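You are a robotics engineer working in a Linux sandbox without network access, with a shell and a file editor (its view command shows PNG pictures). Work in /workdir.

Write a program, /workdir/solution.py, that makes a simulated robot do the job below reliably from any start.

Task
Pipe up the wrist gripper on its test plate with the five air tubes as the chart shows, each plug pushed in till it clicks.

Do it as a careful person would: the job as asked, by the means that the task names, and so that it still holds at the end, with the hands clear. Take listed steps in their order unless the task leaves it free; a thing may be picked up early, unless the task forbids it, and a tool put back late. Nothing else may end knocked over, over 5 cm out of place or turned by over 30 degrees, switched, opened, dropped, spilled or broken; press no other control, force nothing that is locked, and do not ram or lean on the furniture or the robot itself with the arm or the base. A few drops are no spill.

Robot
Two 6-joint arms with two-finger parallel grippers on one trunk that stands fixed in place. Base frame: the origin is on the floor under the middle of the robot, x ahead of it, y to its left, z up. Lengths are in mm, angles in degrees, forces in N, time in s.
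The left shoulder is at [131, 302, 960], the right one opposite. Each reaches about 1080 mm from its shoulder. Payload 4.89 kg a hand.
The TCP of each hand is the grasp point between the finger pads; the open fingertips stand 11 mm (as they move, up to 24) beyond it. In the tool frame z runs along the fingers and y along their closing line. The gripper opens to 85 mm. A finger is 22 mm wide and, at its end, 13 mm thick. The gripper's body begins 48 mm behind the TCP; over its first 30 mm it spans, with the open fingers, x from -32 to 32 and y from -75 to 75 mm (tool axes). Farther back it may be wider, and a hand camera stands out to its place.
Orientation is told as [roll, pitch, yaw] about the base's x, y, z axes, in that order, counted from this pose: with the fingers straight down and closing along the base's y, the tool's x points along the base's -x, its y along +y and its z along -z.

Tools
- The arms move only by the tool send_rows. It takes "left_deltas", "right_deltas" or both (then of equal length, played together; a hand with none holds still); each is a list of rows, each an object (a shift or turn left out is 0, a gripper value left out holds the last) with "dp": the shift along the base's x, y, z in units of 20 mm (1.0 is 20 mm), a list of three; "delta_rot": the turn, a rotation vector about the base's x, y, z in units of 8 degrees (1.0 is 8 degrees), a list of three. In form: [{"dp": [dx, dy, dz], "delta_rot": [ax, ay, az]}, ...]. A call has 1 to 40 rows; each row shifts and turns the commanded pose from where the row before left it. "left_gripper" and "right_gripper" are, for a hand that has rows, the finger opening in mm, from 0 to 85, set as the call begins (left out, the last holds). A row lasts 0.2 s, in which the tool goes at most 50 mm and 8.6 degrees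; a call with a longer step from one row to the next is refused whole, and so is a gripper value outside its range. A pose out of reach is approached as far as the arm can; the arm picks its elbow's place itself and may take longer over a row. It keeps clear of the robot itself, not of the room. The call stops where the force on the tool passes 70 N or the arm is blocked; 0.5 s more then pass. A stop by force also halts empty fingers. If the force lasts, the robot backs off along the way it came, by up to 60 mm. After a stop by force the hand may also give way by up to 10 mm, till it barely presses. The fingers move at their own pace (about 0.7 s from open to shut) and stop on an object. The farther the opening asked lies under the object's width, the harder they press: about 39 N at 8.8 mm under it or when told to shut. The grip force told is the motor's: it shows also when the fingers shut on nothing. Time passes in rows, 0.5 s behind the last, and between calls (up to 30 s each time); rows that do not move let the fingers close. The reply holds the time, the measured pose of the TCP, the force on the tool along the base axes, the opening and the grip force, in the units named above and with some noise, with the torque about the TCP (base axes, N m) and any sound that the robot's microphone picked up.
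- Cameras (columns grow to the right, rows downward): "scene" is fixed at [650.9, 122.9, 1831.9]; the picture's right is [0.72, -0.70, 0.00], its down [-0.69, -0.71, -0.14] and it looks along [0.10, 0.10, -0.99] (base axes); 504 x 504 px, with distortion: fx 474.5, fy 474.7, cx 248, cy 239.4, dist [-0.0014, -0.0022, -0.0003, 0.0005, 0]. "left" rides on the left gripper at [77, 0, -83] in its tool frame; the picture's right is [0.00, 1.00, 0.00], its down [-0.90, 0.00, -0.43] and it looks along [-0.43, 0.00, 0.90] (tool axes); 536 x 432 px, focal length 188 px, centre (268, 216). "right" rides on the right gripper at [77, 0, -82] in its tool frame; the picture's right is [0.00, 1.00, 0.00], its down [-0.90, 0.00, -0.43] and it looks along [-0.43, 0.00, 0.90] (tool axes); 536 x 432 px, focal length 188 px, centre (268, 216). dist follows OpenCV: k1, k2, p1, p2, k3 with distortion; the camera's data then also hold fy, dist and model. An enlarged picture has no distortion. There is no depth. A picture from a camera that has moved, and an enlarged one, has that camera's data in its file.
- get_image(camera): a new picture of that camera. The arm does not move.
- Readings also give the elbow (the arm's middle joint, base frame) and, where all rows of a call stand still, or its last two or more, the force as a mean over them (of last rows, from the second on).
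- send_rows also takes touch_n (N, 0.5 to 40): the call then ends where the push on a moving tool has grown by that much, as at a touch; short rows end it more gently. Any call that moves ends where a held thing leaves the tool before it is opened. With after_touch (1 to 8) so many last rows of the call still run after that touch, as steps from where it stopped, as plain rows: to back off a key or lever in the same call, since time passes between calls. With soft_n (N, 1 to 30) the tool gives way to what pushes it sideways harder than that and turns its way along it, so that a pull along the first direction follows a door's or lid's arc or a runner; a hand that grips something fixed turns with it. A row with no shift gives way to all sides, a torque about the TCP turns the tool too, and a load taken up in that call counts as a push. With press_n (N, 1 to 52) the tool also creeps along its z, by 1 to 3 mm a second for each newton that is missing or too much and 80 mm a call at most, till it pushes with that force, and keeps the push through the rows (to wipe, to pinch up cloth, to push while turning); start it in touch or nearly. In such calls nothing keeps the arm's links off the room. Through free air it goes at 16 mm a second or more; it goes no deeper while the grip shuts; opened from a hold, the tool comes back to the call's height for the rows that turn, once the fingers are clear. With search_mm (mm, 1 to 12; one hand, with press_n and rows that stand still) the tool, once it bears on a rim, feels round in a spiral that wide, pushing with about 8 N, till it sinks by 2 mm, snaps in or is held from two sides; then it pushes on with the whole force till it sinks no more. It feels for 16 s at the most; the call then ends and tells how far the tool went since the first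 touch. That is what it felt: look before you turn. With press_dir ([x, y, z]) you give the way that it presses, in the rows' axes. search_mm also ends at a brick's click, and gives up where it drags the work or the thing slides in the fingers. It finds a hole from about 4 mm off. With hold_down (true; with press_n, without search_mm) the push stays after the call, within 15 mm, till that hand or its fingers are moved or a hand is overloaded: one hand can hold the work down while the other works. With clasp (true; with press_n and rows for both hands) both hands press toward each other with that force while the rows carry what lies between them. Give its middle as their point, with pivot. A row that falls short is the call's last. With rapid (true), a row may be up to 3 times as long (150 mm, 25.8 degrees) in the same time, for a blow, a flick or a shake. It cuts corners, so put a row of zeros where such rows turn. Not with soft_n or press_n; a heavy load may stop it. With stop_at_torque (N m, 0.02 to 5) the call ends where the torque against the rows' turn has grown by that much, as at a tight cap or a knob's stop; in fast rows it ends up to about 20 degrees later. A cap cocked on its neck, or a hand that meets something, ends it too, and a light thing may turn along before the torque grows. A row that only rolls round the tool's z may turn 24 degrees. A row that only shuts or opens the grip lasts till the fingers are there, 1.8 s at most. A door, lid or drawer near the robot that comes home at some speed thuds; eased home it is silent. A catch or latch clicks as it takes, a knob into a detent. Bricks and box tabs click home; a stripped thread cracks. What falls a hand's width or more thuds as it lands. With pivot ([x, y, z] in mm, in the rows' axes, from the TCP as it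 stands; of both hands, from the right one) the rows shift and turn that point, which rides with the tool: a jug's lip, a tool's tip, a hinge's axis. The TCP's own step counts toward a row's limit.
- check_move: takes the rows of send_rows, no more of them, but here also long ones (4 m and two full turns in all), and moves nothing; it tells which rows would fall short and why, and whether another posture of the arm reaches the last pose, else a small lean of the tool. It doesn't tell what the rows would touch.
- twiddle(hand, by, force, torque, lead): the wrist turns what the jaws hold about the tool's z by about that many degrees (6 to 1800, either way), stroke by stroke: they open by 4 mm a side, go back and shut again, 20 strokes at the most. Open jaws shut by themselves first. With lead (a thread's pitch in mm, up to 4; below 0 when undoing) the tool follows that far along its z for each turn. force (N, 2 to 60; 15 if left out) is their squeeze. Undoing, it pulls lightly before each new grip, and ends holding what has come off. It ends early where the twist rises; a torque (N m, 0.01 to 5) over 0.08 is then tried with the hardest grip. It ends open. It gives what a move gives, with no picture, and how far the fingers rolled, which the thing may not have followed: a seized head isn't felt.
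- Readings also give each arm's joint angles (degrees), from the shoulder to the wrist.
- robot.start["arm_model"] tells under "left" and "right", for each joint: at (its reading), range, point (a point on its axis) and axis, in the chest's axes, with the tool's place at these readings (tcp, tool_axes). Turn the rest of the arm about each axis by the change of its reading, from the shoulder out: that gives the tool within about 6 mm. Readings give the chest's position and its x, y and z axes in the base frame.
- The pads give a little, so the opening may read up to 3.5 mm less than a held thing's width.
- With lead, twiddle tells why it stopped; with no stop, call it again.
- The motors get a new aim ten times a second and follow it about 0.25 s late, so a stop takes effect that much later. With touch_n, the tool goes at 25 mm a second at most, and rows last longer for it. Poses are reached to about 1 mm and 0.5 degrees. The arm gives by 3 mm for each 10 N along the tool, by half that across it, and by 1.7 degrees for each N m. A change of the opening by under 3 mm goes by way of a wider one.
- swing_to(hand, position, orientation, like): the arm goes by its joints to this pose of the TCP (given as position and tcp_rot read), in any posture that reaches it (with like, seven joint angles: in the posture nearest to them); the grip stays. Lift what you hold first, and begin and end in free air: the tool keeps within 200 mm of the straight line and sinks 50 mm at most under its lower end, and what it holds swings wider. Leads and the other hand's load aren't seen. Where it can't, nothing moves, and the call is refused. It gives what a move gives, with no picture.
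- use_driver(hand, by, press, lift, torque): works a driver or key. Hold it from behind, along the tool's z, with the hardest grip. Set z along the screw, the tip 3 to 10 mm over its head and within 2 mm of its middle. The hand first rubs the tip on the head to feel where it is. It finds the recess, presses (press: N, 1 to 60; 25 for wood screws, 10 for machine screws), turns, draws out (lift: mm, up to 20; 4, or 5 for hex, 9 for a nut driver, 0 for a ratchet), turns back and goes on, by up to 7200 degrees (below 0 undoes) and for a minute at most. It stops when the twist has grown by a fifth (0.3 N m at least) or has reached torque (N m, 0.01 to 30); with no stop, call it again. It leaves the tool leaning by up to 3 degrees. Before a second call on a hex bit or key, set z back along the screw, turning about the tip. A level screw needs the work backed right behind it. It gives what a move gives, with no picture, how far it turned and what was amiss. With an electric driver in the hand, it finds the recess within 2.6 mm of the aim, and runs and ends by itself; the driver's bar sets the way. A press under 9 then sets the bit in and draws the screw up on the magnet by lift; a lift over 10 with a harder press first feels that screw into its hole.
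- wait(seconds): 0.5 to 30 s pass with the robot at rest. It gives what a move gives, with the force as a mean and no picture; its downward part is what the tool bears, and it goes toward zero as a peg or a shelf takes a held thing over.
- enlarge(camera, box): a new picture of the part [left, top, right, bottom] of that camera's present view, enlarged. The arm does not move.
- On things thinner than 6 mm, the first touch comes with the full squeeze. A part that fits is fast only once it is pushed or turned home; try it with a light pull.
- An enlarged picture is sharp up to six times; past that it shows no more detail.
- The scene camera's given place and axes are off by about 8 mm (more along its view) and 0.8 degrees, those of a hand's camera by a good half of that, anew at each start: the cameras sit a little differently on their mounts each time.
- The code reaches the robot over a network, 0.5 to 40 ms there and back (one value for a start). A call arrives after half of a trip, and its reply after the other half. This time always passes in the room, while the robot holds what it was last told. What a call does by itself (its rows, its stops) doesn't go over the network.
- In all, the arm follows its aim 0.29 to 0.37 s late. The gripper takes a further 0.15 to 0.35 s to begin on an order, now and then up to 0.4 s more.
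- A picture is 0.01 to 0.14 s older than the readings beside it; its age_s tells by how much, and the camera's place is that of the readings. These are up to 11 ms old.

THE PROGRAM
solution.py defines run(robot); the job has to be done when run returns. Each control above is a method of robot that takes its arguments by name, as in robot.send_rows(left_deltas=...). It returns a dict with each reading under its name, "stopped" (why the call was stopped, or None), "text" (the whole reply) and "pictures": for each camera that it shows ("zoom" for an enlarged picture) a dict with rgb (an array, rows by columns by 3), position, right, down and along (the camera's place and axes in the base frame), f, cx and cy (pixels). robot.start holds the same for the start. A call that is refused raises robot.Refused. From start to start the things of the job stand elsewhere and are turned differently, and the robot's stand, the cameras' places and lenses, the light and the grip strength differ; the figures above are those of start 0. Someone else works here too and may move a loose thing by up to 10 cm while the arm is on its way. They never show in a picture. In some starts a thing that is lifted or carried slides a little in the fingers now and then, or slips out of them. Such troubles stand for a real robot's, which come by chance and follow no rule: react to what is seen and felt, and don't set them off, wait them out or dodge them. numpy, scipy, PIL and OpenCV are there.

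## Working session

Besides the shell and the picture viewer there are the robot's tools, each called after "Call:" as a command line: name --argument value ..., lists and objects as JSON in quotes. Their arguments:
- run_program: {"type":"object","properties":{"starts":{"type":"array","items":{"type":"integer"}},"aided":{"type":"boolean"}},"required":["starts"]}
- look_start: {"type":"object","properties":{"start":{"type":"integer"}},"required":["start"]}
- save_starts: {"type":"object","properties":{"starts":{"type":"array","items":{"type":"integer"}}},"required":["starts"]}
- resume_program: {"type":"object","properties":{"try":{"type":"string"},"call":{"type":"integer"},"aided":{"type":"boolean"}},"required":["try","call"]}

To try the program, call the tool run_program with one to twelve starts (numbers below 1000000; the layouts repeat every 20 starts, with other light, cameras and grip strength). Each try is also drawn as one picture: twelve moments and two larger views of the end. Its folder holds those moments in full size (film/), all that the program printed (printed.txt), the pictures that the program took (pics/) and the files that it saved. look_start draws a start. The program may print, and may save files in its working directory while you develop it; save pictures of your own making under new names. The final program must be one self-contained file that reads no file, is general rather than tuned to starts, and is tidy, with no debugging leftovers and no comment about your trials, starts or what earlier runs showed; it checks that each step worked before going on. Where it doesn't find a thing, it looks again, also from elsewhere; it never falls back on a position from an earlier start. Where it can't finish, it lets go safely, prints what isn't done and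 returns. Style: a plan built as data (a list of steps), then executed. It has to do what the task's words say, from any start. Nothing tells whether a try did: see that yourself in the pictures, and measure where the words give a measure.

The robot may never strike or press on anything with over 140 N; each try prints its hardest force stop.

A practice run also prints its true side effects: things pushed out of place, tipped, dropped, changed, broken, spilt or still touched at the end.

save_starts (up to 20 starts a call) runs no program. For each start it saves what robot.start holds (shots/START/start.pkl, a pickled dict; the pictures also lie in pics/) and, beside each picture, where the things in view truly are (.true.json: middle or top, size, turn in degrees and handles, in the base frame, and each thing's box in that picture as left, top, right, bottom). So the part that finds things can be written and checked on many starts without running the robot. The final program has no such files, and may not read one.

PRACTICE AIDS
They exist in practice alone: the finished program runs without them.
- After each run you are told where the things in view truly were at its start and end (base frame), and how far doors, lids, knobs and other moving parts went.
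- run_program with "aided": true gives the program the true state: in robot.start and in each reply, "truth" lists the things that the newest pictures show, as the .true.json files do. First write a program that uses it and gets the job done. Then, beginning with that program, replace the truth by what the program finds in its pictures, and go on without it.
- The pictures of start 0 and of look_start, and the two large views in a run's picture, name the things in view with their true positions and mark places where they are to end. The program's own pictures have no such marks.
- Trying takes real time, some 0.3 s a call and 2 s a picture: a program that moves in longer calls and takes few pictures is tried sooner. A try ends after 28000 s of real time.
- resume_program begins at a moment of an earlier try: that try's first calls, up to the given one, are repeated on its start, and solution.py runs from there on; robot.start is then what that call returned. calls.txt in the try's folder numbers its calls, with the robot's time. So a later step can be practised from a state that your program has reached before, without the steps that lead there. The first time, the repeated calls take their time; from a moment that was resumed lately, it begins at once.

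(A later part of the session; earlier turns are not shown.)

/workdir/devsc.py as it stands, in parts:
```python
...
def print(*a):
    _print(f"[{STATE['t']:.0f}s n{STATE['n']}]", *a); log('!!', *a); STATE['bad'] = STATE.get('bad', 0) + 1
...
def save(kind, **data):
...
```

View /workdir/runs/058_start430/film.png

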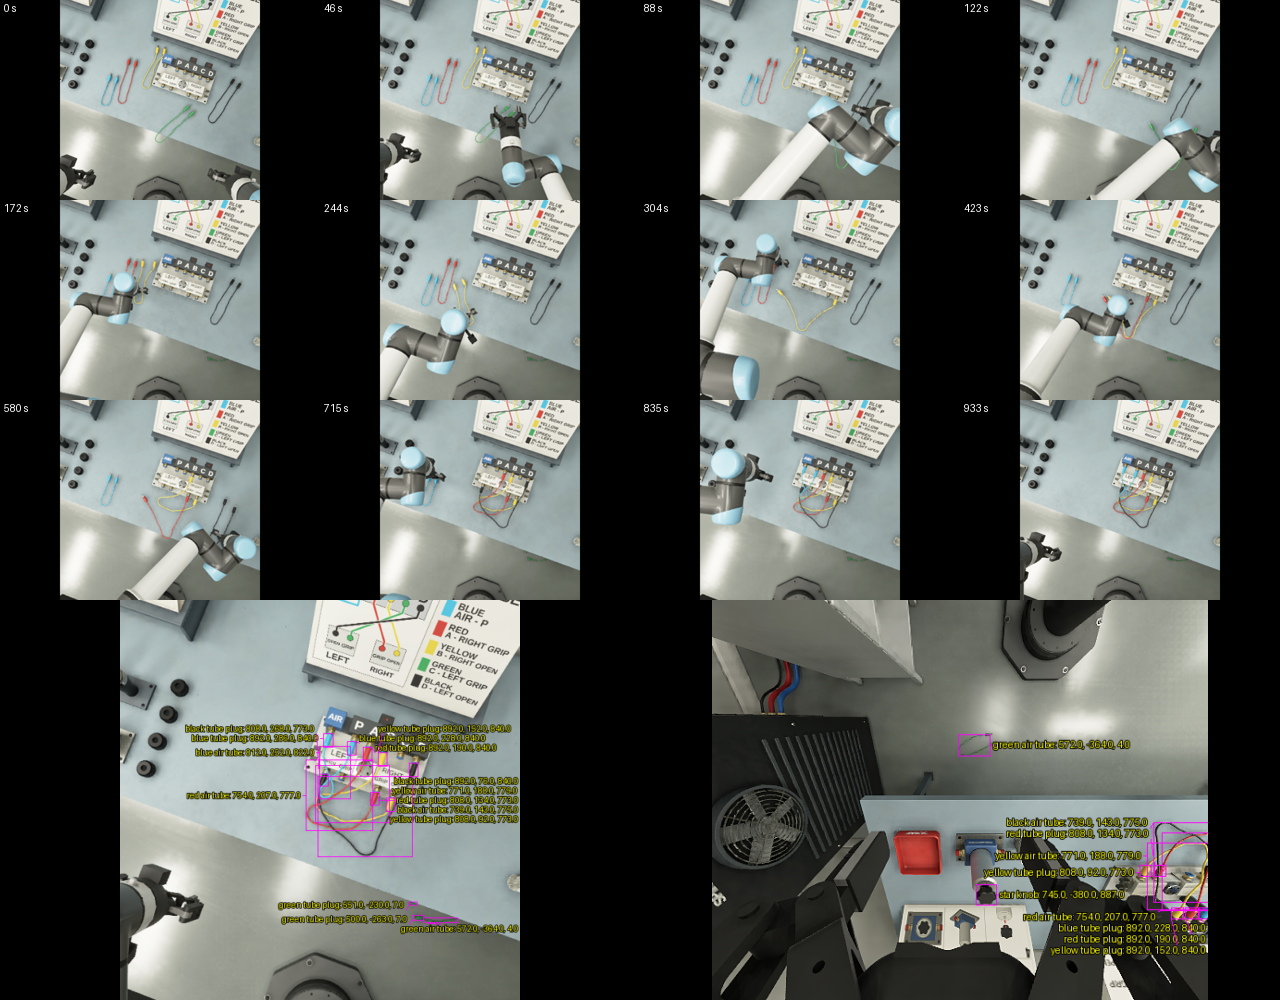

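```bash
cd /workdir; ls runs/058_start430/pics | grep png | head -30 | tr '\n' ' '; python3 -c "
from PIL import Image
import glob
fs=sorted(glob.glob('runs/058_start430/film/0[0-4]*.png'))
ims=[Image.open(f).convert('RGB') for f in fs if '01_' not in f]
print([i.size for i in ims])
W=Image.new('RGB',(1400,1400))
for k,i in enumerate(ims): W.paste(i.resize((700,700)),((k%2)*700,(k//2)*700))
W.save('/tmp/m430.png')
"; sed -n 1,470p src/e_job.py
```

```text
000_left.png 000_right.png 000_scene.png 004_zoom.png 006_zoom.png 009_zoom.png 011_zoom.png 013_zoom.png 016_zoom.png 018_zoom.png 020_zoom.png 023_zoom.png 027_zoom.png 029_zoom.png 031_zoom.png 034_zoom.png 036_zoom.png 040_zoom.png 043_zoom.png 046_zoom.png 063_zoom.png 065_zoom.png 069_zoom.png 086_zoom.png 088_zoom.png 092_zoom.png 108_zoom.png 110_zoom.png 114_zoom.png 129_zoom.png [(640, 400), (640, 400), (640, 400), (640, 400)]
# Camera poses for the surveys: heading, tilt, spin about the line of sight, distance.
SURVEYS = {
    'left': [(0, 35, 0, 330), (0, 40, 60, 260), (30, 40, 0, 240), (0, 58, 0, 260), (-30, 40, 0, 240),
             (0, 40, -60, 260), (0, 45, 0, 230), (0, 20, 0, 160), (0, 15, 0, 260)],
    'right': [(10, 45, 0, 300), (35, 40, 0, 250), (20, 45, 50, 290), (20, 58, 0, 250), (20, 45, -50, 290)],
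}
# Places from which the left camera overlooks the bench; the first two show all of it, the third one faces the rig.
LOOKOUTS = np.array([(-135, 260, 320), (-135, -190, 320), (-190, 10, 330), (-110, 380, 360), (-170, -280, 380)], float)

FINGERTIP, FINGER_HALF_WIDTH = 23.6, 11.0
OPENING, TUBE_OPENING = 20.0, 12.0
BARREL_WIDTHS, TUBE_WIDTHS = (11, 15.4), (0.8, 5.5)  # what the opening reads when the fingers hold one
LOW, HIGH = 0.8, 4.7  # the fingertips' clearance over a free bench, and over one on which tubes lie
LEANS = (0, 5, 10, 15)  # how far the hand may lean forward against a plug that it takes
SHOVE_ATTITUDES = ((0, 0), (90, 0), (-90, 0), (90, -12), (-90, -12))  # the hand's turn against the plug, and its lean
LOOK_HEIGHT = 85.0
SHED_HEIGHT = 230.0  # no loop of tube that clings to a finger can follow it so high
DRAG_HEIGHT, OFF_RIG_HEIGHT, PART_HEIGHT, HOIST_HEIGHT = 15.0, 65.0, 170.0, 285.0  # how far a pinched tube is lifted
STAND_OFF, FREE_DEPTH = 8.0, 6.5  # a stem waits so far before a bore, and goes so far into it without force
OVERDRIVE = 8.0  # so far beyond a stop the hand is sent, to push on it with some 25 N
SEATED, LATCHED = 1.8, 3.5  # the gap up to which a plug is right home, and up to which its catch still holds it


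def box_points(low, high):
    return grid(*[np.linspace(a, b, int((b - a) / 9) + 2) for a, b in zip(low, high)]).reshape(-1, 3)


def hand_bulk(opening):
    """Points that fill the hand, in tool axes: fingers, knuckles, links, body, connector and camera."""
    finger, knuckle, link = opening / 2 + np.array([13, 33, 63])
    return np.concatenate([box_points(*box) for box in (
        ((-11, -finger, -13), (11, finger, FINGERTIP)), ((-13, -knuckle, -36), (13, knuckle, -13)),
        ((-14, -link, -95), (14, link, -36)), ((-38, -40, -160), (38, 40, -50)), ((-57, -25, -120), (-35, 25, -85)),
        ((62, -22, -117), (97, 22, -84)))])


HANDS = {opening: hand_bulk(opening) for opening in (OPENING, TUBE_OPENING)}


def floor_under(point, yaw, opening):
    """The height of the bench under the fingertips, or of the gripper's top if they come down on that."""
    corner = np.array([FINGER_HALF_WIDTH, opening / 2 + 13, 0])
    tips = point * (1, 1, 0) + box_points(-corner, corner) @ turn(0, 0, yaw).T
    parts = [RIG[name] for name in ('gripper', 'jaws', 'flange')]
    return max([BENCH] + [high[2] for low, high in parts if within(tips, [(low, high)], 3).any()])


@dataclass
class Sighting:
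    score: float
    plugs: list
    view: View


@dataclass
class Grasp:
    arm: Arm
    position: np.ndarray
    axes: np.ndarray
    lean: float
    slack: float  # how much higher the fingers would still take hold


@dataclass
class Pull:
    """A way to move a loose tube: pinch it at point, lift it, take it to goal and turn it by twist."""
    cost: float
    colour: str
    point: np.ndarray
    goal: np.ndarray
    yaw: float
    twist: float
    plug: Plug  # where its plug should then lie
    lift: np.ndarray
    lead: np.ndarray  # from where, against the goal, the hand comes down


class Space:
    """The room that the rig and the other tubes leave for moving a tube. Its methods rate moves by costs."""

    def __init__(self, view, others, hanging, obstacles):
        self.room, self.hanging, self.obstacles = room_map(view, others), room_map(view, hanging), obstacles

    def nearness(self, points, margin):
        return ramp(self.room(points), margin, 0).mean(-1)

    def sweeping(self, starts, ends, low=True):
        """For going straight from starts to ends. Only what goes low meets the tubes that lie loose."""
        tracks = np.linspace(starts, ends, 14, axis=1)
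        return np.linalg.norm(ends - starts, axis=-1) * (
            3 * low * self.nearness(tracks, 16) + 8 * ramp(self.hanging(tracks), 20, 0).mean(-1)
            + 2 * within(tracks, self.obstacles, 8).mean(-1))

    def lying(self, courses, side):
        """For coming to lie along these courses. A tube that waits for its turn is to keep well to a side (1 or -1)."""
        barrels = courses[:, 1]
        tubes = (600 * self.nearness(courses, 30) + 250 * self.nearness(courses[:, :4], 45)
                 + 120 * ramp(self.room(courses).min(-1), 20, 8))
        fixtures = 30 * within(courses, self.obstacles + BEYOND, 8).sum(-1) + 120 * within(barrels, self.obstacles, 45)
        overhang = 2 * np.maximum(-270 - courses[..., 0].min(-1), 0) + 0.3 * np.abs(barrels[:, 0] + 20)
        in_the_way = 3 * np.maximum(260 - side * courses[..., 1], 0).mean(-1) + 40 * within(courses, [LANE], 25).sum(-1)
        return tubes + fixtures + overhang + abs(side) * in_the_way


def count_near(point, others, distance):
    return sum(np.linalg.norm((point - other)[:2]) < distance for other in others)


def is_short(colour):
    """Whether a tube can be lifted right off the bench."""
    return TUBE_LENGTHS[colour] < 1.5 * HOIST_HEIGHT


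def leashes(colour, indices):
    """How far from its plugged-in end a tube may be taken by these points of its free course."""
    return 0.9 * (TUBE_LENGTHS[colour] - PACE * (indices - PLUG_POINTS))


def tube_yaws(course):
    return bearing(np.gradient(course, axis=0))


def bending(course):
    """By how much a course turns to the left in all."""
    return wrap(np.diff(tube_yaws(course))).sum()


def tangling(course, after):
    """The cost of pulls after which a loose tube's two legs lie too close, or would have passed through each other."""
    gaps = np.linalg.norm(after[:, :6, None] - after[:, None, -7:], axis=-1)
    states = np.r_[course[None, ::2], after]
    sides = np.cross(states[:, 0] - states[:, 2], states[:, -2] - states[:, 1])[:, 2]
    crossed = sides[1:] * sides[0] < 0
    return 8 * np.maximum(42 - gaps[:, 1].min(-1), 0) + 10 * np.maximum(15 - gaps.min((1, 2)), 0) + 300 * crossed


def list_pulls(colour, course, indices, goals, twists, after, costs, lifts, leads):
    yaws = wrap(tube_yaws(course), 180)
    plugs = [Plug(points[0], bearing(points[0] - points[2])) for points in after]
    return [Pull(cost, colour, course[i], goal, yaws[i], twist, plug, lift, lead)
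            for cost, i, goal, twist, plug, lift, lead in zip(costs, indices, goals, twists, plugs, lifts, leads)
            if np.isfinite(cost) and within(plug.front, [HANDY_AREA])]


class Job:
    def __init__(self, robot):
        self.robot, self.frame = robot, Frame()
        self.left, self.right = (Arm(robot, name, self.frame) for name in ('left', 'right'))
        self.arms = [self.left]  # those whose cameras are calibrated
        self.entered = {}  # port: the colour of the plug that sticks in it
        self.clicked = set()
        self.last_seen = {}  # colour: place
        self.pinched = []  # places at which tubes have been pulled
        self.mouth = np.zeros(3)  # of the present step's port
        self.leans = LEANS  # those with which the hand reaches it
        self.random = np.random.default_rng(0)

    # Getting one's bearings

    def wide_pictures(self):
        """One picture of the bench after another, first from the scene camera and then from the left hand."""
        yield self.robot.start['pictures']['scene']
        self.left.park()
        yield self.robot.get_image(camera='scene')['pictures']['scene']
        for side in (150, 0, 300, -150):
            self.left.travel(*self.frame.from_base(self.left.chest + (720, side, 190), DOWN), rest=2)
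            yield self.robot.get_image(camera='left')['pictures']['left']

    def locate_rig(self):
        self.right.park()
        for picture in self.wide_pictures():
            try:
                self.frame.origin, self.frame.axes = spot_rig(picture)
                self.left.mount = np.zeros(6)
                return survey(self.left, SURVEYS['left'], rig_too=True)
            except Trouble as trouble:
                print(f'Looking for the rig: {trouble}.')
        raise Trouble('the rig was not found')

    def calibrate_right(self):
        self.left.park()
        try:
            survey(self.right, SURVEYS['right'], rig_too=False)
            self.arms.append(self.right)
        except Trouble as trouble:
            print(f'Going on with one hand: {trouble}.')
        self.right.park()

    def ports_of(self, colour):
        return [port for port, other in self.entered.items() if other == colour]

    def loose_ends(self, colour):
        return 2 - len(self.ports_of(colour))

    def plugged_boxes(self, colour=None):
        return [(PORTS[port] - (32, 7, 7), PORTS[port] + (0, 7, 7))
                for port in (self.ports_of(colour) if colour else self.entered)]

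    def is_clear(self, position, axes, opening=OPENING):
        obstacles = [*RIG.values(), *BEYOND, *self.plugged_boxes()]
        return not within(position + HANDS[opening] @ axes.T, obstacles, 3.0).any()

    # Finding plugs

    def overlook(self, lookout, middle=None):
        axes = attitude(tilt=8)
        self.left.travel(lookout - axes @ Arm.CAMERA_PLACE, axes, rest=1, grip=85)
        return self.left.look(np.array([lookout[0] + 120, lookout[1] if middle is None else middle, BENCH]), 1.5)

    def loose_plugs(self, view, colour):
        fingers = [(view.position + (70, low, -110), view.position + (110, low + 45, -20)) for low in (-80, 35)]
        screens = [*RIG.values(), *BEYOND, *self.plugged_boxes(colour), *fingers]
        plugs = spot_plugs([view], colour, (0, view.position[1]), (240, 330), [BENCH + RADIUS], screens)
        return [plug for plug in plugs if len(trace_tube(view, colour, plug.at(-31), plug.yaw + 180)) > 4]

    def plugs_on_rig(self, view, colour):
        """The rough poses of plugs that have fallen onto the gripper."""
        level, doubt = RIG['gripper'][1][2] + RADIUS, 0.3 * (colour == 'black')  # the rig has black parts of its own
        return [replace(plug, score=plug.score - doubt)
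                for plug in spot_plugs([view], colour, (40, 0), (55, 150), [level], self.plugged_boxes(colour))]

    def sight(self, colour, lookout, phantoms):
        """The likeliest loose plugs of a colour, as seen from a lookout. Each phantom counts against its place."""
        view = self.overlook(lookout)
        plugs = self.loose_plugs(view, colour)
        if (lookout == LOOKOUTS[2]).all():
            plugs += self.plugs_on_rig(view, colour)
        ranks = [(plug.score - 0.2 * count_near(plug.front, phantoms, 15), plug) for plug in plugs]
        ranks = sorted((rank for rank in ranks if rank[0] > 0.5), key=lambda rank: -rank[0])
        return Sighting(ranks[0][0] if ranks else 0, [plug for _, plug in ranks[:self.loose_ends(colour)]], view)

    def search(self, colour, phantoms):
        """Overlooks the bench from one place after another until a tube shows, and then from right above it."""
        side, best = self.last_seen.get(colour, LOOKOUTS[0])[1], Sighting(-1, [], None)
        for count, lookout in enumerate([*sorted(LOOKOUTS[:2], key=lambda place: abs(place[1] - side)), *LOOKOUTS[2:]]):
            best = max(best, self.sight(colour, lookout, phantoms), key=lambda sighting: sighting.score)
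            if best.score > (0.9, 0.8, 0.5)[min(count, 2)]:
                self.last_seen[colour] = best.plugs[0].front
                above = np.clip(best.plugs[0].at(-100), LOOKOUTS[1], LOOKOUTS[0])
                if abs(above[1] - best.view.position[1]) > 150:
                    return max(self.sight(colour, above, phantoms), best, key=lambda sighting: sighting.score > 0)
                break
        return best

    def close_views(self, plug, axes):
        """Two views of a plug from close above it, the second from where the hand goes down."""
        arm, above = self.left, plug.at(HOLD) + (0, 0, LOOK_HEIGHT + 18)
        aside = sorted((above + 100 * side * axes[:, 1] + (0, 0, 25) for side in (1, -1)),
                       key=lambda place: abs(abs(place[1]) - 250))
        aside = [place for place in aside if self.is_clear(place, axes) and arm.reaches(place, axes)]
        arm.travel(aside[0] if aside else above + axes @ (70, 0, -30), axes, rest=1, grip=OPENING)
        first = arm.look(plug.at(HOLD), 2.5)
        arm.move(above, rest=1)
        return [first, arm.look(plug.at(HOLD), 2.5)]

    def measure(self, views, plug, colour):
        """The exact pose of the plug that was spotted, or None if there is none."""
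        level = plug.front[2]
        heights = np.arange(max(level - 18, BENCH + RADIUS), level + 43, 6)
        guesses = spot_plugs(views, colour, plug.at(HOLD)[:2], (55, 55), heights, self.plugged_boxes(colour))
        for guess in sorted(guesses, key=lambda guess: np.linalg.norm(guess.front - plug.front)):
            fits = [fit_plug(start, views, colour) for start in (guess, Plug(guess.at(-27), wrap(guess.yaw + 180)))]
            fitted, match = max(fits, key=lambda fit: fit[1] + 0.1 * fit[0].axes[:, 0] @ plug.axes[:, 0])
            sighted = views[-1].onto(fitted.at(HOLD), level)
            if (match > 0.5 and np.linalg.norm(sighted - plug.at(HOLD)) < 45 and abs(fitted.pitch) < 45
                    and heights[0] - 5 < fitted.at(HOLD)[2] < level + 53):
                if fitted.at(HOLD)[2] < BENCH + RADIUS + 1 and abs(fitted.pitch) < 8:
                    middle = views[-1].onto(fitted.at(HOLD), BENCH + RADIUS)
                    return Plug(middle - HOLD * heading(fitted.yaw), fitted.yaw)
                sunk = max(BENCH + RADIUS - min(fitted.front[2], fitted.at(-25)[2]), 0)
                return replace(fitted, front=views[-1].onto(fitted.front, fitted.front[2] + sunk))
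        return None

    # Taking hold

    def gets_at(self, arm, position, axes, opening):
        spare = 3 * Z * within(position, [ON_RIG], (0, 0, -30))  # the fingertips may touch the gripper's top
        return self.is_clear(position + spare, axes, opening) and arm.reaches(position + LOOK_HEIGHT * Z, axes)

    def barrel_grasp(self, plug, clearance=LOW):
        """The most upright way for the left hand to take a plug by its barrel, or None."""
        floor = floor_under(plug.at(HOLD), plug.yaw, OPENING)
        for lean in self.leans:
            tilt = np.radians(plug.pitch + lean)
            axes = attitude(plug.yaw, plug.pitch + lean)
            room = max(plug.at(HOLD)[2], BENCH + RADIUS) - floor - clearance - FINGER_HALF_WIDTH * abs(np.sin(tilt))
            depth = min(room / np.cos(tilt), 6.1)  # how far the fingertips reach past the plug's axis
            position = plug.at(HOLD) + (depth - FINGERTIP) * axes[:, 2]
            if depth > 0.5 and self.gets_at(self.left, position, axes, OPENING):
                return Grasp(self.left, position, axes, lean, depth - 1.3)
        return None

    def tube_grasp(self, arm, point, yaw):
        """A way to pinch a tube, or None."""
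        floor = floor_under(point, yaw, TUBE_OPENING)
        if point[2] < floor - 3:
            return None
        for lean, depth in ((0, 26), (0, 10), (7, 10)):
            axes = attitude(yaw, lean)
            height = max(floor + 0.5 + 0.12 * lean, point[2] - depth)
            position = np.r_[point[:2], height] - FINGERTIP * axes[:, 2]
            if self.gets_at(arm, position, axes, TUBE_OPENING):
                return Grasp(arm, position, axes, lean, max(point[2], floor + TUBE_RADIUS) - height)
        return None

    def take(self, grasp, opening, widths):
        """Goes down by feel, shuts the fingers, and checks by their gap that they hold the right thing."""
        arm, hover = grasp.arm, grasp.position + 18 * Z
        if not arm.move(hover + 30 * Z, grasp.axes, grip=opening):
            raise Trouble('the hand does not reach it')
        arm.move(hover, step=15, rest=1)
        arm.settle_at(hover, 1.0)
        arm.nudge(-16.5 * Z, step=5, rest=2, touch_n=8)
        for _ in range(4):
            error = grasp.position - arm.pose[0]
            if arm.force[2] > 4 or abs(error[2]) < 0.4:
                break
            arm.nudge(np.clip(error, -2, 2), rest=2)
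        if arm.pose[0][2] - grasp.position[2] > max(grasp.slack, 0.6):
            raise Trouble('the fingers met something on the way down')
        if arm.force[2] > 4:
            arm.nudge((0.3 * arm.force[2] + 0.4) * Z)
        if not widths[0] < arm.grip(0) < widths[1]:
            raise Trouble(f'the fingers shut to {arm.width} mm')

    @staticmethod
    def let_go(arm, opening=OPENING, height=CLEAR_HEIGHT):
        if arm.width < opening - 2:
            arm.grip(opening)
        if arm.aim[0][2] < height:
            arm.move([*arm.aim[0][:2], height], step=25)

    def pick(self, spotted, colour):
        """Takes a plug by its barrel and gives its pose, or None if a closer look shows no plug there."""
        views = self.close_views(spotted, self.barrel_grasp(spotted).axes)
        plug = self.measure(views, spotted, colour)
        if plug:
            crowding = clutter(views, plug.at(HOLD), plug.yaw, (-12, 13), (10, 28), np.min)
            grasp = (crowding > 0.025 and self.barrel_grasp(plug, HIGH)) or self.barrel_grasp(plug)
            if not grasp or crowding > 0.225:
                raise Trouble('the hand does not get at the plug')
            self.take(grasp, OPENING, BARREL_WIDTHS)
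        return plug

    # Freeing plugs that can't be taken where they lie

    def free_course(self, colour, plugs, view):
        """The course of a tube from the tip of a loose plug on, as far as it is free to move, or None."""
        ports, length = self.ports_of(colour), int(TUBE_LENGTHS[colour] / PACE)
        legs = [trace_tube(view, colour, plug.at(-31), plug.yaw + 180) for plug in plugs]
        legs = [leg for leg, plug in zip(legs, plugs) if len(leg) > (4 if plug.score > 0.8 else 9 if ports else length)]
        if ports and not legs:  # the loose end doesn't show, so the tube is followed from its port
            course = trace_tube(view, colour, PORTS[ports[0]] - 40 * X, 180.0)
            legs = [course[-3::-1]] if len(course) > 0.75 * length else []
        if ports or len(legs) == 2:  # each leg ends at the bend, unless it has to make up for the other one
            legs = [leg[:length // 2 + 3 if ports else max(length // 2 - 1, length - 5 - len(other))]
                    for leg, other in zip(legs, legs[::-1])]
        legs = [np.r_[leg[0] + np.arange(PLUG_POINTS, 0, -1)[:, None] * (leg[0] - leg[2]) / 2, leg] for leg in legs]
        return np.concatenate([leg[::way] for leg, way in zip(legs, (1, -1))]) if legs else None

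    def covering_tubes(self, colour, course, view):
        """The free courses of the loose tubes that lie on top of this one. Lifting it would take them along."""
        exposed = course[3:PLUG_POINTS + 17] if self.ports_of(colour) else course[3:-3]
        gaps = interruptions(view, colour, exposed)
        if len(exposed) < PLUG_POINTS + 14:  # it was lost from sight early
            gaps = np.r_[gaps, course[-1:]]
        others = [other for other in other_colours(colour)
                  if self.loose_ends(other) and (room_map(view, [other])(gaps) < 7).any()]
        courses = self.courses_of(others, view)
        return {other: theirs for other, theirs in courses.items() if cdist(theirs, gaps).min() < 30}

    def hooked_tubes(self, colour, course, view):
        """The free courses of this tube and of another one, if two of their ends lie crossed, plug beside plug."""
        def ends(of, points):
            return (points[:16], points[:-17:-1])[:self.loose_ends(of)]

        for other, theirs in self.courses_of(filter(self.loose_ends, other_colours(colour)), view).items():
            gaps = [cdist(one, another) for one in ends(colour, course) for another in ends(other, theirs)]
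            if any(gap[2, 2] < 42 and gap.min() < 7 for gap in gaps):
                return {colour: course, other: theirs}
        return {}

    def courses_of(self, colours, view):
        """The free courses of those of these tubes that show clearly, by colour."""
        courses = {}
        for colour in colours:
            plugs = [plug for plug in self.loose_plugs(view, colour) if plug.score > 0.8][:self.loose_ends(colour)]
            if plugs and plugs[0].score > 0.85:
                self.last_seen[colour] = plugs[0].front
                courses[colour] = self.free_course(colour, plugs, view)
        return courses

    def pinch_costs(self, course, views, anchored):
        """The cost of pinching a tube at each point of its course."""
        yaws, costs = wrap(tube_yaws(course), 180), np.full(len(course), np.inf)
        for i in range(PLUG_POINTS + 2, len(course) - (1 if anchored else PLUG_POINTS + 2), 2):
            if any(self.tube_grasp(arm, course[i], yaws[i]) for arm in self.arms):
                share = clutter(views, course[i], yaws[i], (-14, 15), (6, 21), np.mean)
                costs[i] = 1500 * share + 200 * ramp(share, 0.01, 0.05) + 150 * count_near(course[i], self.pinched, 20)
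        return costs

    def slides(self, colour, course, pinch_costs, space, side, lift):
        """Draws ways to slide a tube over the bench, and rates the likelier ones by where it would come to lie."""
        anchors, contact = [PORTS[port] - 30 * X for port in self.ports_of(colour)], DRAG_HEIGHT / lift
        indices = self.random.integers(len(course), size=20000)
        ways, distances, twists = self.random.uniform((-180, 30, -50), (180, 220, 50), (len(indices), 3)).T
        goals = course[indices] + distances[:, None] * heading(ways)
        pushed = (heading(ways) @ course.T).max(1) - (heading(ways) * course[indices]).sum(1)
        costs = (pinch_costs[indices] + contact * space.sweeping(course[indices], goals)
                 + 0.8 * np.maximum(pushed - 50, 0))
        costs[~within(goals, [WORK_AREA])] = np.inf
        for anchor in anchors:
            costs[np.linalg.norm(goals - anchor, axis=1) > leashes(colour, indices)] = np.inf
        chosen = np.argsort(costs + self.random.uniform(0, 150, len(costs)))[:min(900, np.isfinite(costs).sum())]
        if not len(chosen):
            return []
        indices, goals, twists = indices[chosen], goals[chosen], twists[chosen]
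        after = after_pulls(course, anchors, indices, goals - course[indices], twists)
        costs = (costs[chosen] + 0.1 * distances[chosen] + 0.3 * np.abs(twists)
                 + contact * space.sweeping(course[[2]], after[:, 1]) + space.lying(after, side))
        if not anchors:
            costs += space.sweeping(course[[-2]], after[:, -1]) + tangling(course, after)
        return list_pulls(colour, course, indices, goals, twists, after, costs, 0 * goals + lift * Z, 0 * goals)

    def partings(self, colour, course, pinch_costs, space, side):
        """Draws ways to lift a plugged-in tube so high that its free end hangs clear of the rig and sheds any tube
        that is hooked on, and rates them by where that end would come to lie."""
        indices = self.random.integers(11, 25, 8000).clip(max=len(course) - 1)
        shifts = self.random.uniform((-150, -150, 0), (150, 150, 0), (len(indices), 3))
        goals, twists = course[indices] + shifts, self.random.uniform(-50, 50, len(indices))
        ahead = heading(tube_yaws(course)[indices] + 180 + twists)
        leads, lifts = 50 * ahead, 0 * goals + PART_HEIGHT * Z  # the hanging plug lands first and stays there
        after = np.linspace(goals + PACE * indices[:, None] * ahead, goals, 9, axis=1)
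        whole = np.concatenate([after, np.linspace(goals, course[-1], 16, axis=1)], 1)
        pinch_costs = pinch_costs + np.abs(PACE * np.arange(len(course)) - 140) + 600 * ramp(space.room(course), 16, 4)
        costs = (pinch_costs[indices] + 0.2 * np.linalg.norm(shifts, axis=1) + 0.6 * np.abs(twists)
                 + space.lying(after, side) + 300 * ramp(space.room(whole).min(1), 25, 8))
        anchor, leash = PORTS[self.ports_of(colour)[0]] - 30 * X, leashes(colour, indices)
        for place, lift in ((course[indices], lifts), (goals + leads, lifts), (goals, 0)):
            costs[(np.linalg.norm(place + lift - anchor, axis=1) > leash) | ~within(place, [WORK_AREA])] = np.inf
        return list_pulls(colour, course, indices, goals, twists, after, costs, lifts, leads)

    def hoists(self, colour, course, pinch_costs, space, view):
        """Draws ways to lift a short tube over the others and to lay it down on the far left, and rates them.

        They rank before slides, in which it is apt to hook into a longer tube's bend. It is to hang from one end:
        hung from its bend, it would come down with its legs crossed. A leg that runs under another tube goes up
        first, since its plug would turn that one over if it came last.
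        """
        ends, gaps = [0, len(course) - 1], interruptions(view, colour, course[3:-3])
        bend, under = course[cdist(course, course[ends]).min(1).argmax()], gaps[space.room(gaps) < 7]
        ahead = bearing(course[ends].mean(0) - bend)
        if len(under):
            ends = [min(ends, key=lambda end: abs(end - np.median(cdist(under, course).argmin(1))))]
        from_end = PACE * np.abs(np.arange(len(course))[:, None] - ends).min(1)
        indices = self.random.choice(np.flatnonzero(np.isfinite(pinch_costs)), 8000)
        xs, ys, twists = self.random.uniform((-120, 260, -30), (100, 450, 30), (len(indices), 3)).T
        slants = self.random.choice([0, 45, 90], len(indices))  # high up, the arm doesn't reach so far
        course = np.maximum(course, (-np.inf, -np.inf, BENCH + RADIUS - 0.5))  # a plug holds its tube off the bench
        goals, lifts = np.c_[xs, ys, course[indices, 2]], HOIST_HEIGHT * Z - slants[:, None] * X
        to_other_leg = np.sign((bend - course[indices]) @ heading(ahead + 90))[:, None] * heading(ahead + twists + 90)
        leads = 80 * heading(ahead + twists) + 45 * to_other_leg  # the hanging plug lands first and stays there
        landings = np.linspace(goals + leads / 2, goals + 140 * heading(ahead + twists), 6, axis=1)
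        after = np.array([goal + (course[::2] - course[i]) @ turn(0, 0, twist).T
                          for i, goal, twist in zip(indices, goals, twists)])
        costs = ((pinch_costs + 10 * from_end - 1200)[indices] + 2 * slants + 0.6 * np.abs(twists)
                 + space.sweeping(course[indices], goals, low=False) + space.lying(after, 1)
                 + 300 * space.nearness(landings, 30) + 1000 * within(goals + leads, BEYOND, 35)
                 + 3 * np.maximum(410 - after[..., 1].mean(1), 0))
        return list_pulls(colour, course, indices, goals, twists, after, costs, lifts, leads)
```

```bash
cd /workdir; sed -n 470,905p src/e_job.py
```

```text
        return list_pulls(colour, course, indices, goals, twists, after, costs, lifts, leads)

    def pulls(self, colour, course, views, waiting, parting):
        """Rated ways to take a tube to a free place."""
        others, anchored = other_colours(colour), bool(self.ports_of(colour))
        hanging = [other for other in others if self.ports_of(other)]
        space = Space(views[0], others, hanging, [RIG['plate'], *self.plugged_boxes()])
        pinch_costs = self.pinch_costs(course, views, anchored)
        if not np.isfinite(pinch_costs).any():
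            return []
        if within(course[:PLUG_POINTS + 8], [ON_RIG]).any():
            return [pull for side in (1, -1)
                    for pull in self.slides(colour, course, pinch_costs, space, side, OFF_RIG_HEIGHT)]
        side = np.sign(course[[0, -1], 1].sum()) if waiting else 0
        if parting:
            return self.partings(colour, course, pinch_costs, space, side)
        pulls = self.slides(colour, course, pinch_costs, space, side, DRAG_HEIGHT)
        if waiting and is_short(colour) and not anchored:
            pulls += self.hoists(colour, course, pinch_costs, space, views[0])
        return pulls

    def can_pull(self, grasp, pull):
        shift = (pull.goal + pull.lead - pull.point - pull.lift) * (1, 1, 0)
        way = [(grasp.position + pull.lift + share * shift, turn(0, 0, share * pull.twist) @ grasp.axes)
               for share in (0, 0.25, 0.5, 0.75, 1)]
        return (all(self.is_clear(*pose, TUBE_OPENING) for pose in way[1:])
                and self.is_clear(way[-1][0] - pull.lead - (pull.lift[2] - DRAG_HEIGHT) * Z, way[-1][1], TUBE_OPENING)
                and grasp.arm.reaches(*way[0]) and grasp.arm.reaches(*way[-1])
                and grasp.arm.reaches(pull.goal + CLEAR_HEIGHT * Z, way[-1][1]))

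    def choose_pull(self, pulls, wanted):
        """The first of the pulls that a hand can make, and its grasp."""
        for pull in pulls:
            if pull.colour != wanted or self.barrel_grasp(pull.plug):
                grasps = filter(None, [self.tube_grasp(arm, pull.point, pull.yaw) for arm in self.arms])
                for grasp in sorted(grasps, key=lambda grasp: grasp.lean):
                    if self.can_pull(grasp, pull):
                        return pull, grasp
        return None, None

    def make_pull(self, pull, grasp):
        arm, axes = grasp.arm, turn(0, 0, pull.twist) @ grasp.axes
        arm.travel(grasp.position + LOOK_HEIGHT * Z, grasp.axes, rest=1, grip=TUBE_OPENING)
        found = fit_tube(arm.look(pull.point, 2.5), pull.colour, pull.point, pull.yaw)
        grasp = found and self.tube_grasp(arm, *found)
        if not grasp:
            raise Trouble('the tube is no longer there')
        self.take(grasp, TUBE_OPENING, TUBE_WIDTHS)
        floor = arm.aim[0][2] + 4
        lifted = arm.nudge(pull.lift, step=5, touch_n=6)
        start = arm.aim[0]
        if lifted and arm.move(np.r_[(pull.goal + pull.lead)[:2], start[2]], axes, step=15, touch_n=10):
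            arm.move(np.r_[pull.goal[:2], floor], step=10, touch_n=5)
        else:  # the tube has come taut, or the fingers have caught one that is plugged in
            self.pinched += [pull.point] * 4
            arm.nudge(0.3 * (start - arm.aim[0]), step=15)
            arm.move(np.r_[arm.aim[0][:2], floor], step=10, touch_n=5)
        self.last_seen[pull.colour] = pull.plug.front

    def drag(self, wanted, courses, view, surcharge=lambda pull: 0, parting=False):
        """Pinches one of these tubes and takes it to a free place. Tells whether it found a way."""
        middle = np.concatenate(list(courses.values()))[:, 1].mean()
        views = [view, self.overlook(view.position - np.copysign(130, view.position[1]) * Y, middle)]
        pulls = [pull for colour, course in courses.items()
                 for pull in self.pulls(colour, raise_course(course, views, colour), views, colour != wanted, parting)]
        pull, grasp = self.choose_pull(sorted(pulls, key=lambda pull: pull.cost + surcharge(pull)), wanted)
        if not pull:
            return False
        self.pinched.append(pull.point)
        if grasp.arm is self.right:
            self.left.park()
        try:
            self.make_pull(pull, grasp)
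        finally:
            self.let_go(grasp.arm, TUBE_OPENING, SHED_HEIGHT if self.entered else CLEAR_HEIGHT)
            if grasp.arm is self.right:
                self.right.park()
        return True

    def shove(self, plugs, view):
        """Pushes a plug that is hemmed in back along its tube with the shut fingers. Tells whether it found a way."""
        arm, room, ways = self.left, room_map(view, COLOURS), []
        plugs = [plug for plug in plugs if plug.score > 0.8 and plug.front[2] < BENCH + 2 * RADIUS]
        for plug, side, (twist, tilt) in product(plugs, (1, -1), SHOVE_ATTITUDES):
            tips = plug.at(np.linspace(STEM_LENGTH + 22, -35, 8)[:, None]) + 11 * side * plug.axes[:, 1]
            tips[:, 2] = BENCH + HIGH + 1
            axes = attitude(wrap(plug.yaw, 180) + twist, tilt)
            start, end = tips[[0, -1]] - FINGERTIP * axes[:, 2]
            if within(tips[-1], [HANDY_AREA]) and all(self.gets_at(arm, at, axes, TUBE_OPENING) for at in (start, end)):
                ways.append((ramp(room(tips), 16, 0).mean(), start, end, axes))
        if not ways:
            return False
        _, start, end, axes = min(ways, key=lambda way: way[0])
        arm.travel(start + 25 * Z, axes, rest=2, grip=0)
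        if arm.move(start, step=5, rest=1, touch_n=5):
            arm.move(end, step=5, touch_n=8)
        self.let_go(arm, 0, SHED_HEIGHT)
        return True

    def clear_lane(self, wanted, view):
        """Pulls a tube aside that would be buried under those that go in before it. Tells whether it did."""
        def is_in_lane(colour, course):
            if is_short(colour):
                return within(course, [LANE], 30).any()
            return within(course[[2, -2][:self.loose_ends(colour)]], [LANE]).any()

        courses = self.courses_of([other for other in other_colours(wanted) if self.loose_ends(other)], view)
        courses = {colour: course for colour, course in courses.items()
                   if len(course) > 7 * self.loose_ends(colour) + 6 and is_in_lane(colour, course)}
        return bool(courses) and self.drag(wanted, courses, view)

    def make_room(self, wanted):
        for _ in range(3):
            try:
                if not self.clear_lane(wanted, self.overlook(LOOKOUTS[1], LOOKOUTS[1][1] + 40)):
                    return
            except Trouble as trouble:
                print(f'Clearing the bench in front of the rig: {trouble}.')

    def inner_first(self, colour, plugs, view):
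        """Of a tube's two loose plugs the one next to the port is to go in first: the other then trails outside.

        The way that the tube bends tells which leg is the left one, since the legs may lie crossed.
        """
        if len(plugs) < 2:
            return plugs
        first, second = plugs
        legs = [trace_tube(view, colour, plug.at(-31), plug.yaw + 180) for plug in plugs]
        side = np.diff([bending(leg[:int(0.75 * TUBE_LENGTHS[colour] / PACE)]) for leg in legs])[0]
        if abs(side) < 120:
            side = (second.front - first.front) @ first.axes[:, 1]
        return plugs if side * ((first.front + second.front) / 2 - self.mouth)[1] > 0 else plugs[::-1]

    def takeable(self, plugs, tried, choosy):
        """Those of a tube's loose plugs that the hand should get at where they lie."""
        if choosy and len(plugs) == 2:
            plugs = plugs[:1] if np.linalg.norm(plugs[0].at(HOLD) - plugs[1].at(HOLD)) > 25 else []
        return [plug for plug in plugs if self.barrel_grasp(plug) and not count_near(plug.front, tried, 20)]

    def untangle(self, colour, plugs, view, stuck, choosy):
        """Makes a pull if a tube is stuck where it lies, or if another one covers it. Tells whether it did."""
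        def surcharge(pull):  # it is best to lift the upper tube off, close to the crossing
            if pull.colour == colour:
                return 0 if stuck else 150
            crossing = course[cdist(course, covering[pull.colour]).min(1).argmin()]
            return 1.5 * max(np.linalg.norm(pull.point - crossing) - 60, 0)

        course = self.free_course(colour, plugs, view)
        if course is None:
            return False
        covering = self.covering_tubes(colour, course, view) if choosy else {}
        hooked = self.hooked_tubes(colour, course, view) if covering or stuck else {}
        plugged = {other: theirs for other, theirs in hooked.items() if self.ports_of(other)}
        if plugged and self.drag(colour, plugged, view, parting=True):
            return True
        covering = {other: theirs for other, theirs in covering.items() if other not in hooked}  # they slide as one
        if (covering or stuck) and self.drag(colour, {colour: course, **covering}, view, surcharge):
            return True
        return bool(stuck and self.ports_of(colour)) and self.drag(colour, {colour: course}, view, parting=True)

    def fetch(self, colour):
        """Ends with a plug of this colour in the left hand, and gives its pose as it was taken."""
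        tried, phantoms = [], []  # places at which no plug could be taken, and at which there was none
        for attempt in range(14):
            sighting, choosy = self.search(colour, phantoms), attempt < 5
            plugs = self.inner_first(colour, sighting.plugs, sighting.view)
            options = self.takeable(plugs, tried, choosy)
            try:
                if attempt < 3 and self.clear_lane(colour, sighting.view):
                    tried = []
                elif not choosy and not options and attempt % 3 == 0 and self.shove(plugs, sighting.view):
                    tried = []
                elif self.untangle(colour, options or plugs, sighting.view, not options, choosy):
                    tried = []
                elif options := options or self.takeable(plugs, tried, False):
                    tried.append(options[0].front)
                    plug = self.pick(options[0], colour)
                    if plug:
                        return plug
                    phantoms.append(options[0].front)
                elif plugs:
                    self.shove([plug for plug in plugs if not count_near(plug.front, phantoms, 15)], sighting.view)
                    tried, phantoms = [], phantoms + [plug.front for plug in plugs]
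                else:
                    break
            except Trouble as trouble:
                print(f'Taking the {colour} tube: {trouble}.')
                self.let_go(self.left)
        raise Trouble(f'no {colour} plug could be taken')

    # Plugging in

    def carry(self, position, axes=None, step=25, **options):
        arrived = self.left.move(position, axes, step=step, **options)
        if self.left.width < 10:
            raise Trouble('the plug slipped out of the fingers')
        if not arrived:
            raise Trouble('the hand was stopped on its way')

    @staticmethod
    def hand_pose(held, tip):
        """The hand's pose that lays a held plug level along the ports, its stem's tip at a point."""
        return tip - turn(0, held.pitch, 0) @ held.at(STEM_LENGTH), attitude(tilt=-held.pitch)

    def cruising_height(self, port):
        """The height at which the hand takes a plug over the tubes that are in, to a port."""
        return max(PORTS[other][2] for other in (port, *self.entered)) + 43

    def stretch(self):
        """Lets a short tube hang from the held plug and lays it out again. That opens its bend, so that the other
        plug will stay out on the bench and not swing in against the rig."""
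        self.carry(self.left.aim[0] + 45 * Z, step=15)
        for place in ((40, 330, 260), (40, 330, 170), (-20, 330, 90), (-20, 290, 20)):
            self.carry(place, DOWN, step=20, rest=2)

    def bring(self, held, port):
        """Carries a plug to the front of a port. It comes in from the side, so that the other end lags behind."""
        position, axes = self.hand_pose(held, PORTS[port] - STAND_OFF * X)
        here, height = self.left.pose[0], self.cruising_height(port)
        corner = np.array([position[0] - 12, here[1], height])
        back = min(here[0], 25) if within(here, [ON_RIG]) else here[0]  # out from under the manifold's ports
        self.carry((back, here[1], max(height, here[2] + 45)), step=15)
        if self.left.reaches(corner + 20 * X, axes):
            self.carry(corner, axes)
        self.carry((corner[0], position[1], height), axes)
        self.carry(position + 25 * Z, step=15)
        self.carry(position, step=5, touch_n=12)

    def hold_view(self, held):
        """A close view of the plug between the fingers, in the hand's axes: forward, left, up."""
        arm = self.left
        view = arm.look(arm.pose[0] + arm.pose[1] @ DOWN @ held.at(-6), 6)
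        view.position, view.axes = arm.camera(np.zeros(3), DOWN)
        return view

    @staticmethod
    def check_hold(view, held, colour):
        """Measures how the plug sits between the fingers now."""
        fitted, match = fit_held(held, view, colour)
        if match < 0.55 or not -24 < fitted.pitch < 14:
            raise Trouble('the plug has slid too far in the fingers')
        shift = (fitted.at(STEM_LENGTH) - held.at(STEM_LENGTH)) * (1, 0, 1)
        sight = unit((held.at(STEM_LENGTH) - view.position) * (1, 0, 1))
        across = shift - (shift @ sight) * sight  # one view tells little about depth
        if np.linalg.norm(across) < 1.2 and np.linalg.norm(shift) < 4 and abs(fitted.pitch - held.pitch) < 3.5:
            return Plug(held.front + across, 0.0, held.pitch)
        return Plug(fitted.front * (1, 0, 1), 0.0, fitted.pitch)

    def shake_off(self, position, axes, side, duck):
        """Gets a tube on this side of the stem out of the way, by ducking under it or by brushing it aside."""
        brush = [(0, 0, 35), (0, -45 * side, 35), (0, -45 * side, -4), (0, 0, -4)]
        if duck or not self.is_clear(position + brush[2], axes):
            brush = [(-40, 0, 0), (-40, 0, -8), (0, 0, -8)]
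        for offset in brush:
            self.carry(position + offset, axes, step=8, touch_n=12)

    def line_up(self, held, colour, port):
        """Holds the plug before a port, with no tube caught under its stem. Gives its pose between the fingers."""
        snags = 0
        for _ in range(5):
            view = self.hold_view(held)
            held, before = self.check_hold(view, held, colour), held
            position, axes = self.hand_pose(held, PORTS[port] - STAND_OFF * X)
            if not self.left.reaches(position + (STAND_OFF + 25) * X, axes):
                raise Trouble('the plug has turned too far in the fingers')
            side = snagged_side(view, held, colour)
            if side and snags < 3:
                self.shake_off(position, axes, side, duck=snags == 1)
                snags += 1
            elif np.linalg.norm(held.at(STEM_LENGTH) - before.at(STEM_LENGTH)) < 3:
                break
            self.carry(position, axes, step=5)
        return held

    def enter(self, held, colour, port):
        """Puts the plug's stem into a port and pushes it in."""
        arm = self.left
        for attempt in range(3):
            held = self.line_up(held, colour, port)
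            position, axes = self.hand_pose(held, PORTS[port])
            self.carry(position - 4 * X, axes, step=5, rest=1)
            arm.settle_at(position - 4 * X, (1.0, 0.4, 0.4))
            if attempt:  # it missed before, so now it feels for the bore
                arm.nudge(0 * X, rest=4, press_n=4, press_dir=list(self.frame.axes[:, 0]), search_mm=5)
                arm.move(arm.aim[0] + (arm.aim[1] - axes) @ DOWN @ held.at(STEM_LENGTH), axes, rest=2)
                inside = (arm.pose[0] - position)[0] > 1.5
            else:
                inside = arm.nudge((4 + FREE_DEPTH) * X, step=1, rest=2, touch_n=7)
            if inside and arm.force[0] > -9:
                self.push(port, position[0] + STEM_LENGTH + OVERDRIVE)
                if port in self.clicked or (arm.pose[0] - position)[0] > 9:
                    return
            self.carry(arm.aim[0] + (position[0] - STAND_OFF - arm.aim[0][0]) * X, step=3)
            self.carry(position - STAND_OFF * X, axes)
        raise Trouble('the stem did not find the bore')

    def push(self, port, depth):
        """Pushes along the port till the hand is sent to depth, listens for the click, and eases off."""
        arm, clicks = self.left, self.left.clicks
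        arm.nudge((depth - arm.pose[0][0]) * X, step=2, rest=2)
        arm.nudge((0.15 * arm.force[0] - 0.5) * X, step=3)
        if arm.clicks > clicks:
            self.clicked.add(port)

    def lay_down(self, port, side):
        """Lays what the left hand holds on the bench beside the rig."""
        arm, axes = self.left, attitude(50 * side)
        spot, height = np.array([-60, 200 * side, BENCH + FINGERTIP + 3]), self.cruising_height(port)
        arm.move((arm.aim[0][0] - 5, arm.aim[0][1], max(height, arm.aim[0][2])), step=10)
        arm.move((*spot[:2], height), axes, step=25)
        arm.move(spot + 25 * Z, step=25)
        arm.move(spot, step=5, touch_n=5)

    def seat_gaps(self, ports):
        """How far the barrels in these ports stand off their mouths; None for one that doesn't show."""
        middle = np.mean([PORTS[port] for port in ports], 0) - 15 * X
        views = []
        for side in (1, -1):
            self.left.travel(middle + (-10, 50 * side, 120), DOWN, rest=1, grip=85)
            views.append(self.left.look(middle, 2.5 if len(ports) == 1 else 1.5))
        gaps = {}
        for port in ports:
            fits = [fit_plug(Plug(PORTS[port] - gap * X, 0.0), views, self.entered[port]) for gap in (0, 8)]
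            plug, match = max(fits, key=lambda fit: fit[1])
            offset = PORTS[port] - plug.front
            gaps[port] = offset[0] if match > 0.35 and np.linalg.norm(offset[1:]) < 4 else None
        return gaps

    def press(self, port, gap):
        """Takes a fresh grip on a plug that stands off its port's mouth by gap, and pushes it home."""
        arm, home = self.left, PORTS[port] + (HOLD, 0, FINGERTIP - 6)
        arm.travel(home + (-gap, 0, 50), DOWN, grip=OPENING)
        self.take(Grasp(arm, home - gap * X, DOWN, 0, 3), OPENING, BARREL_WIDTHS)
        self.push(port, home[0] + OVERDRIVE + 2)
        self.let_go(arm)

    def press_home(self, port):
        """Finishes a plug that sticks in its port without having clicked."""
        gap = self.seat_gaps([port])[port]
        if gap is None or gap > STEM_LENGTH:
            del self.entered[port]
            raise Trouble('the plug is not in its port')
        self.press(port, gap)
        if port not in self.clicked:
            gap = self.seat_gaps([port])[port]
            if gap is None or gap > SEATED:
                raise Trouble('the plug did not click')
            self.clicked.add(port)

    def connect(self, colour, port):
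        if port not in self.entered:
            self.mouth = PORTS[port]
            self.leans = [lean for lean in LEANS if self.left.reaches(self.mouth + (13, 0, 18), attitude(tilt=lean))]
            plug = self.fetch(colour)
            position, axes = self.left.pose
            forward, _, up = (axes @ DOWN).T @ plug.axes[:, 0]
            held = Plug((axes @ DOWN).T @ (plug.front - position) * (1, 0, 1), 0.0, np.degrees(np.arctan2(up, forward)))
            try:
                if is_short(colour) and not self.ports_of(colour):
                    self.stretch()
                self.bring(held, port)
                self.enter(held, colour, port)
            except Exception:
                if self.left.width > 1.5:
                    self.lay_down(port, np.sign(plug.front[1]))
                raise
            self.entered[port] = colour
            self.let_go(self.left)
        if port not in self.clicked:
            self.press_home(port)

    def inspect(self):
        """Looks over all plugs, strikes off those that have come loose, and gives the gaps of those that a tug has
        drawn back in their catches. Tubes may hide a plug; it is then suspect only if one was heard to pop out."""
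        def is_off(gap, limit):
            return self.left.pops + self.right.pops > 0 if gap is None else gap > limit

        drawn_back = {}
        for height in sorted({PORTS[port][2] for port in self.clicked}):
            gaps = self.seat_gaps([port for port in PORTS if port in self.clicked and PORTS[port][2] == height])
            for port in [port for port, gap in gaps.items() if is_off(gap, SEATED)]:
                gap = self.seat_gaps([port])[port]
                if is_off(gap, LATCHED):
                    self.clicked.remove(port)
                elif is_off(gap, SEATED):
                    drawn_back[port] = gap
        return drawn_back

    # The whole job

    def missing(self, connections):
        return [(colour, port) for colour, port in connections if port not in self.clicked]

    def attempt(self, what, action, *arguments):
        """Tells whether an action worked out. If not, it says why and gets the hand clear."""
        try:
            action(*arguments)
        except Exception as trouble:
            print(f'{what}: {trouble}.')
            self.let_go(self.left)
            return False
        return True

    def plug_in(self, connections):
        """Makes the connections in order; one that fails is tried again after the others."""
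        for _ in range(3):
            failed = set()
            for colour, port in self.missing(connections):
                what = f'The {colour} tube to {port}'
                if colour not in failed and not self.attempt(what, self.connect, colour, port):
                    failed.add(colour)

    def make_good(self, connections):
        """Checks the finished work, and puts right what is amiss."""
        drawn_back = self.inspect()
        for _ in range(2):
            if drawn_back or self.missing(connections):
                for port, gap in drawn_back.items():
                    self.attempt(f'Pushing the plug in {port} home again', self.press, port, gap)
                self.plug_in(connections)
                drawn_back = self.inspect()

    def withdraw(self):
        for arm in (self.right, self.left):
            self.let_go(arm)
            arm.park()


def run(robot):
    job = Job(robot)
    for name, *arguments in PLAN:
        if not job.attempt(f'Stopping at {name}', getattr(job, name), *arguments):
            break
    job.withdraw()
    for colour, port in job.missing(CONNECTIONS):
        print(f'Not done: the {colour} tube to {port}.')
```

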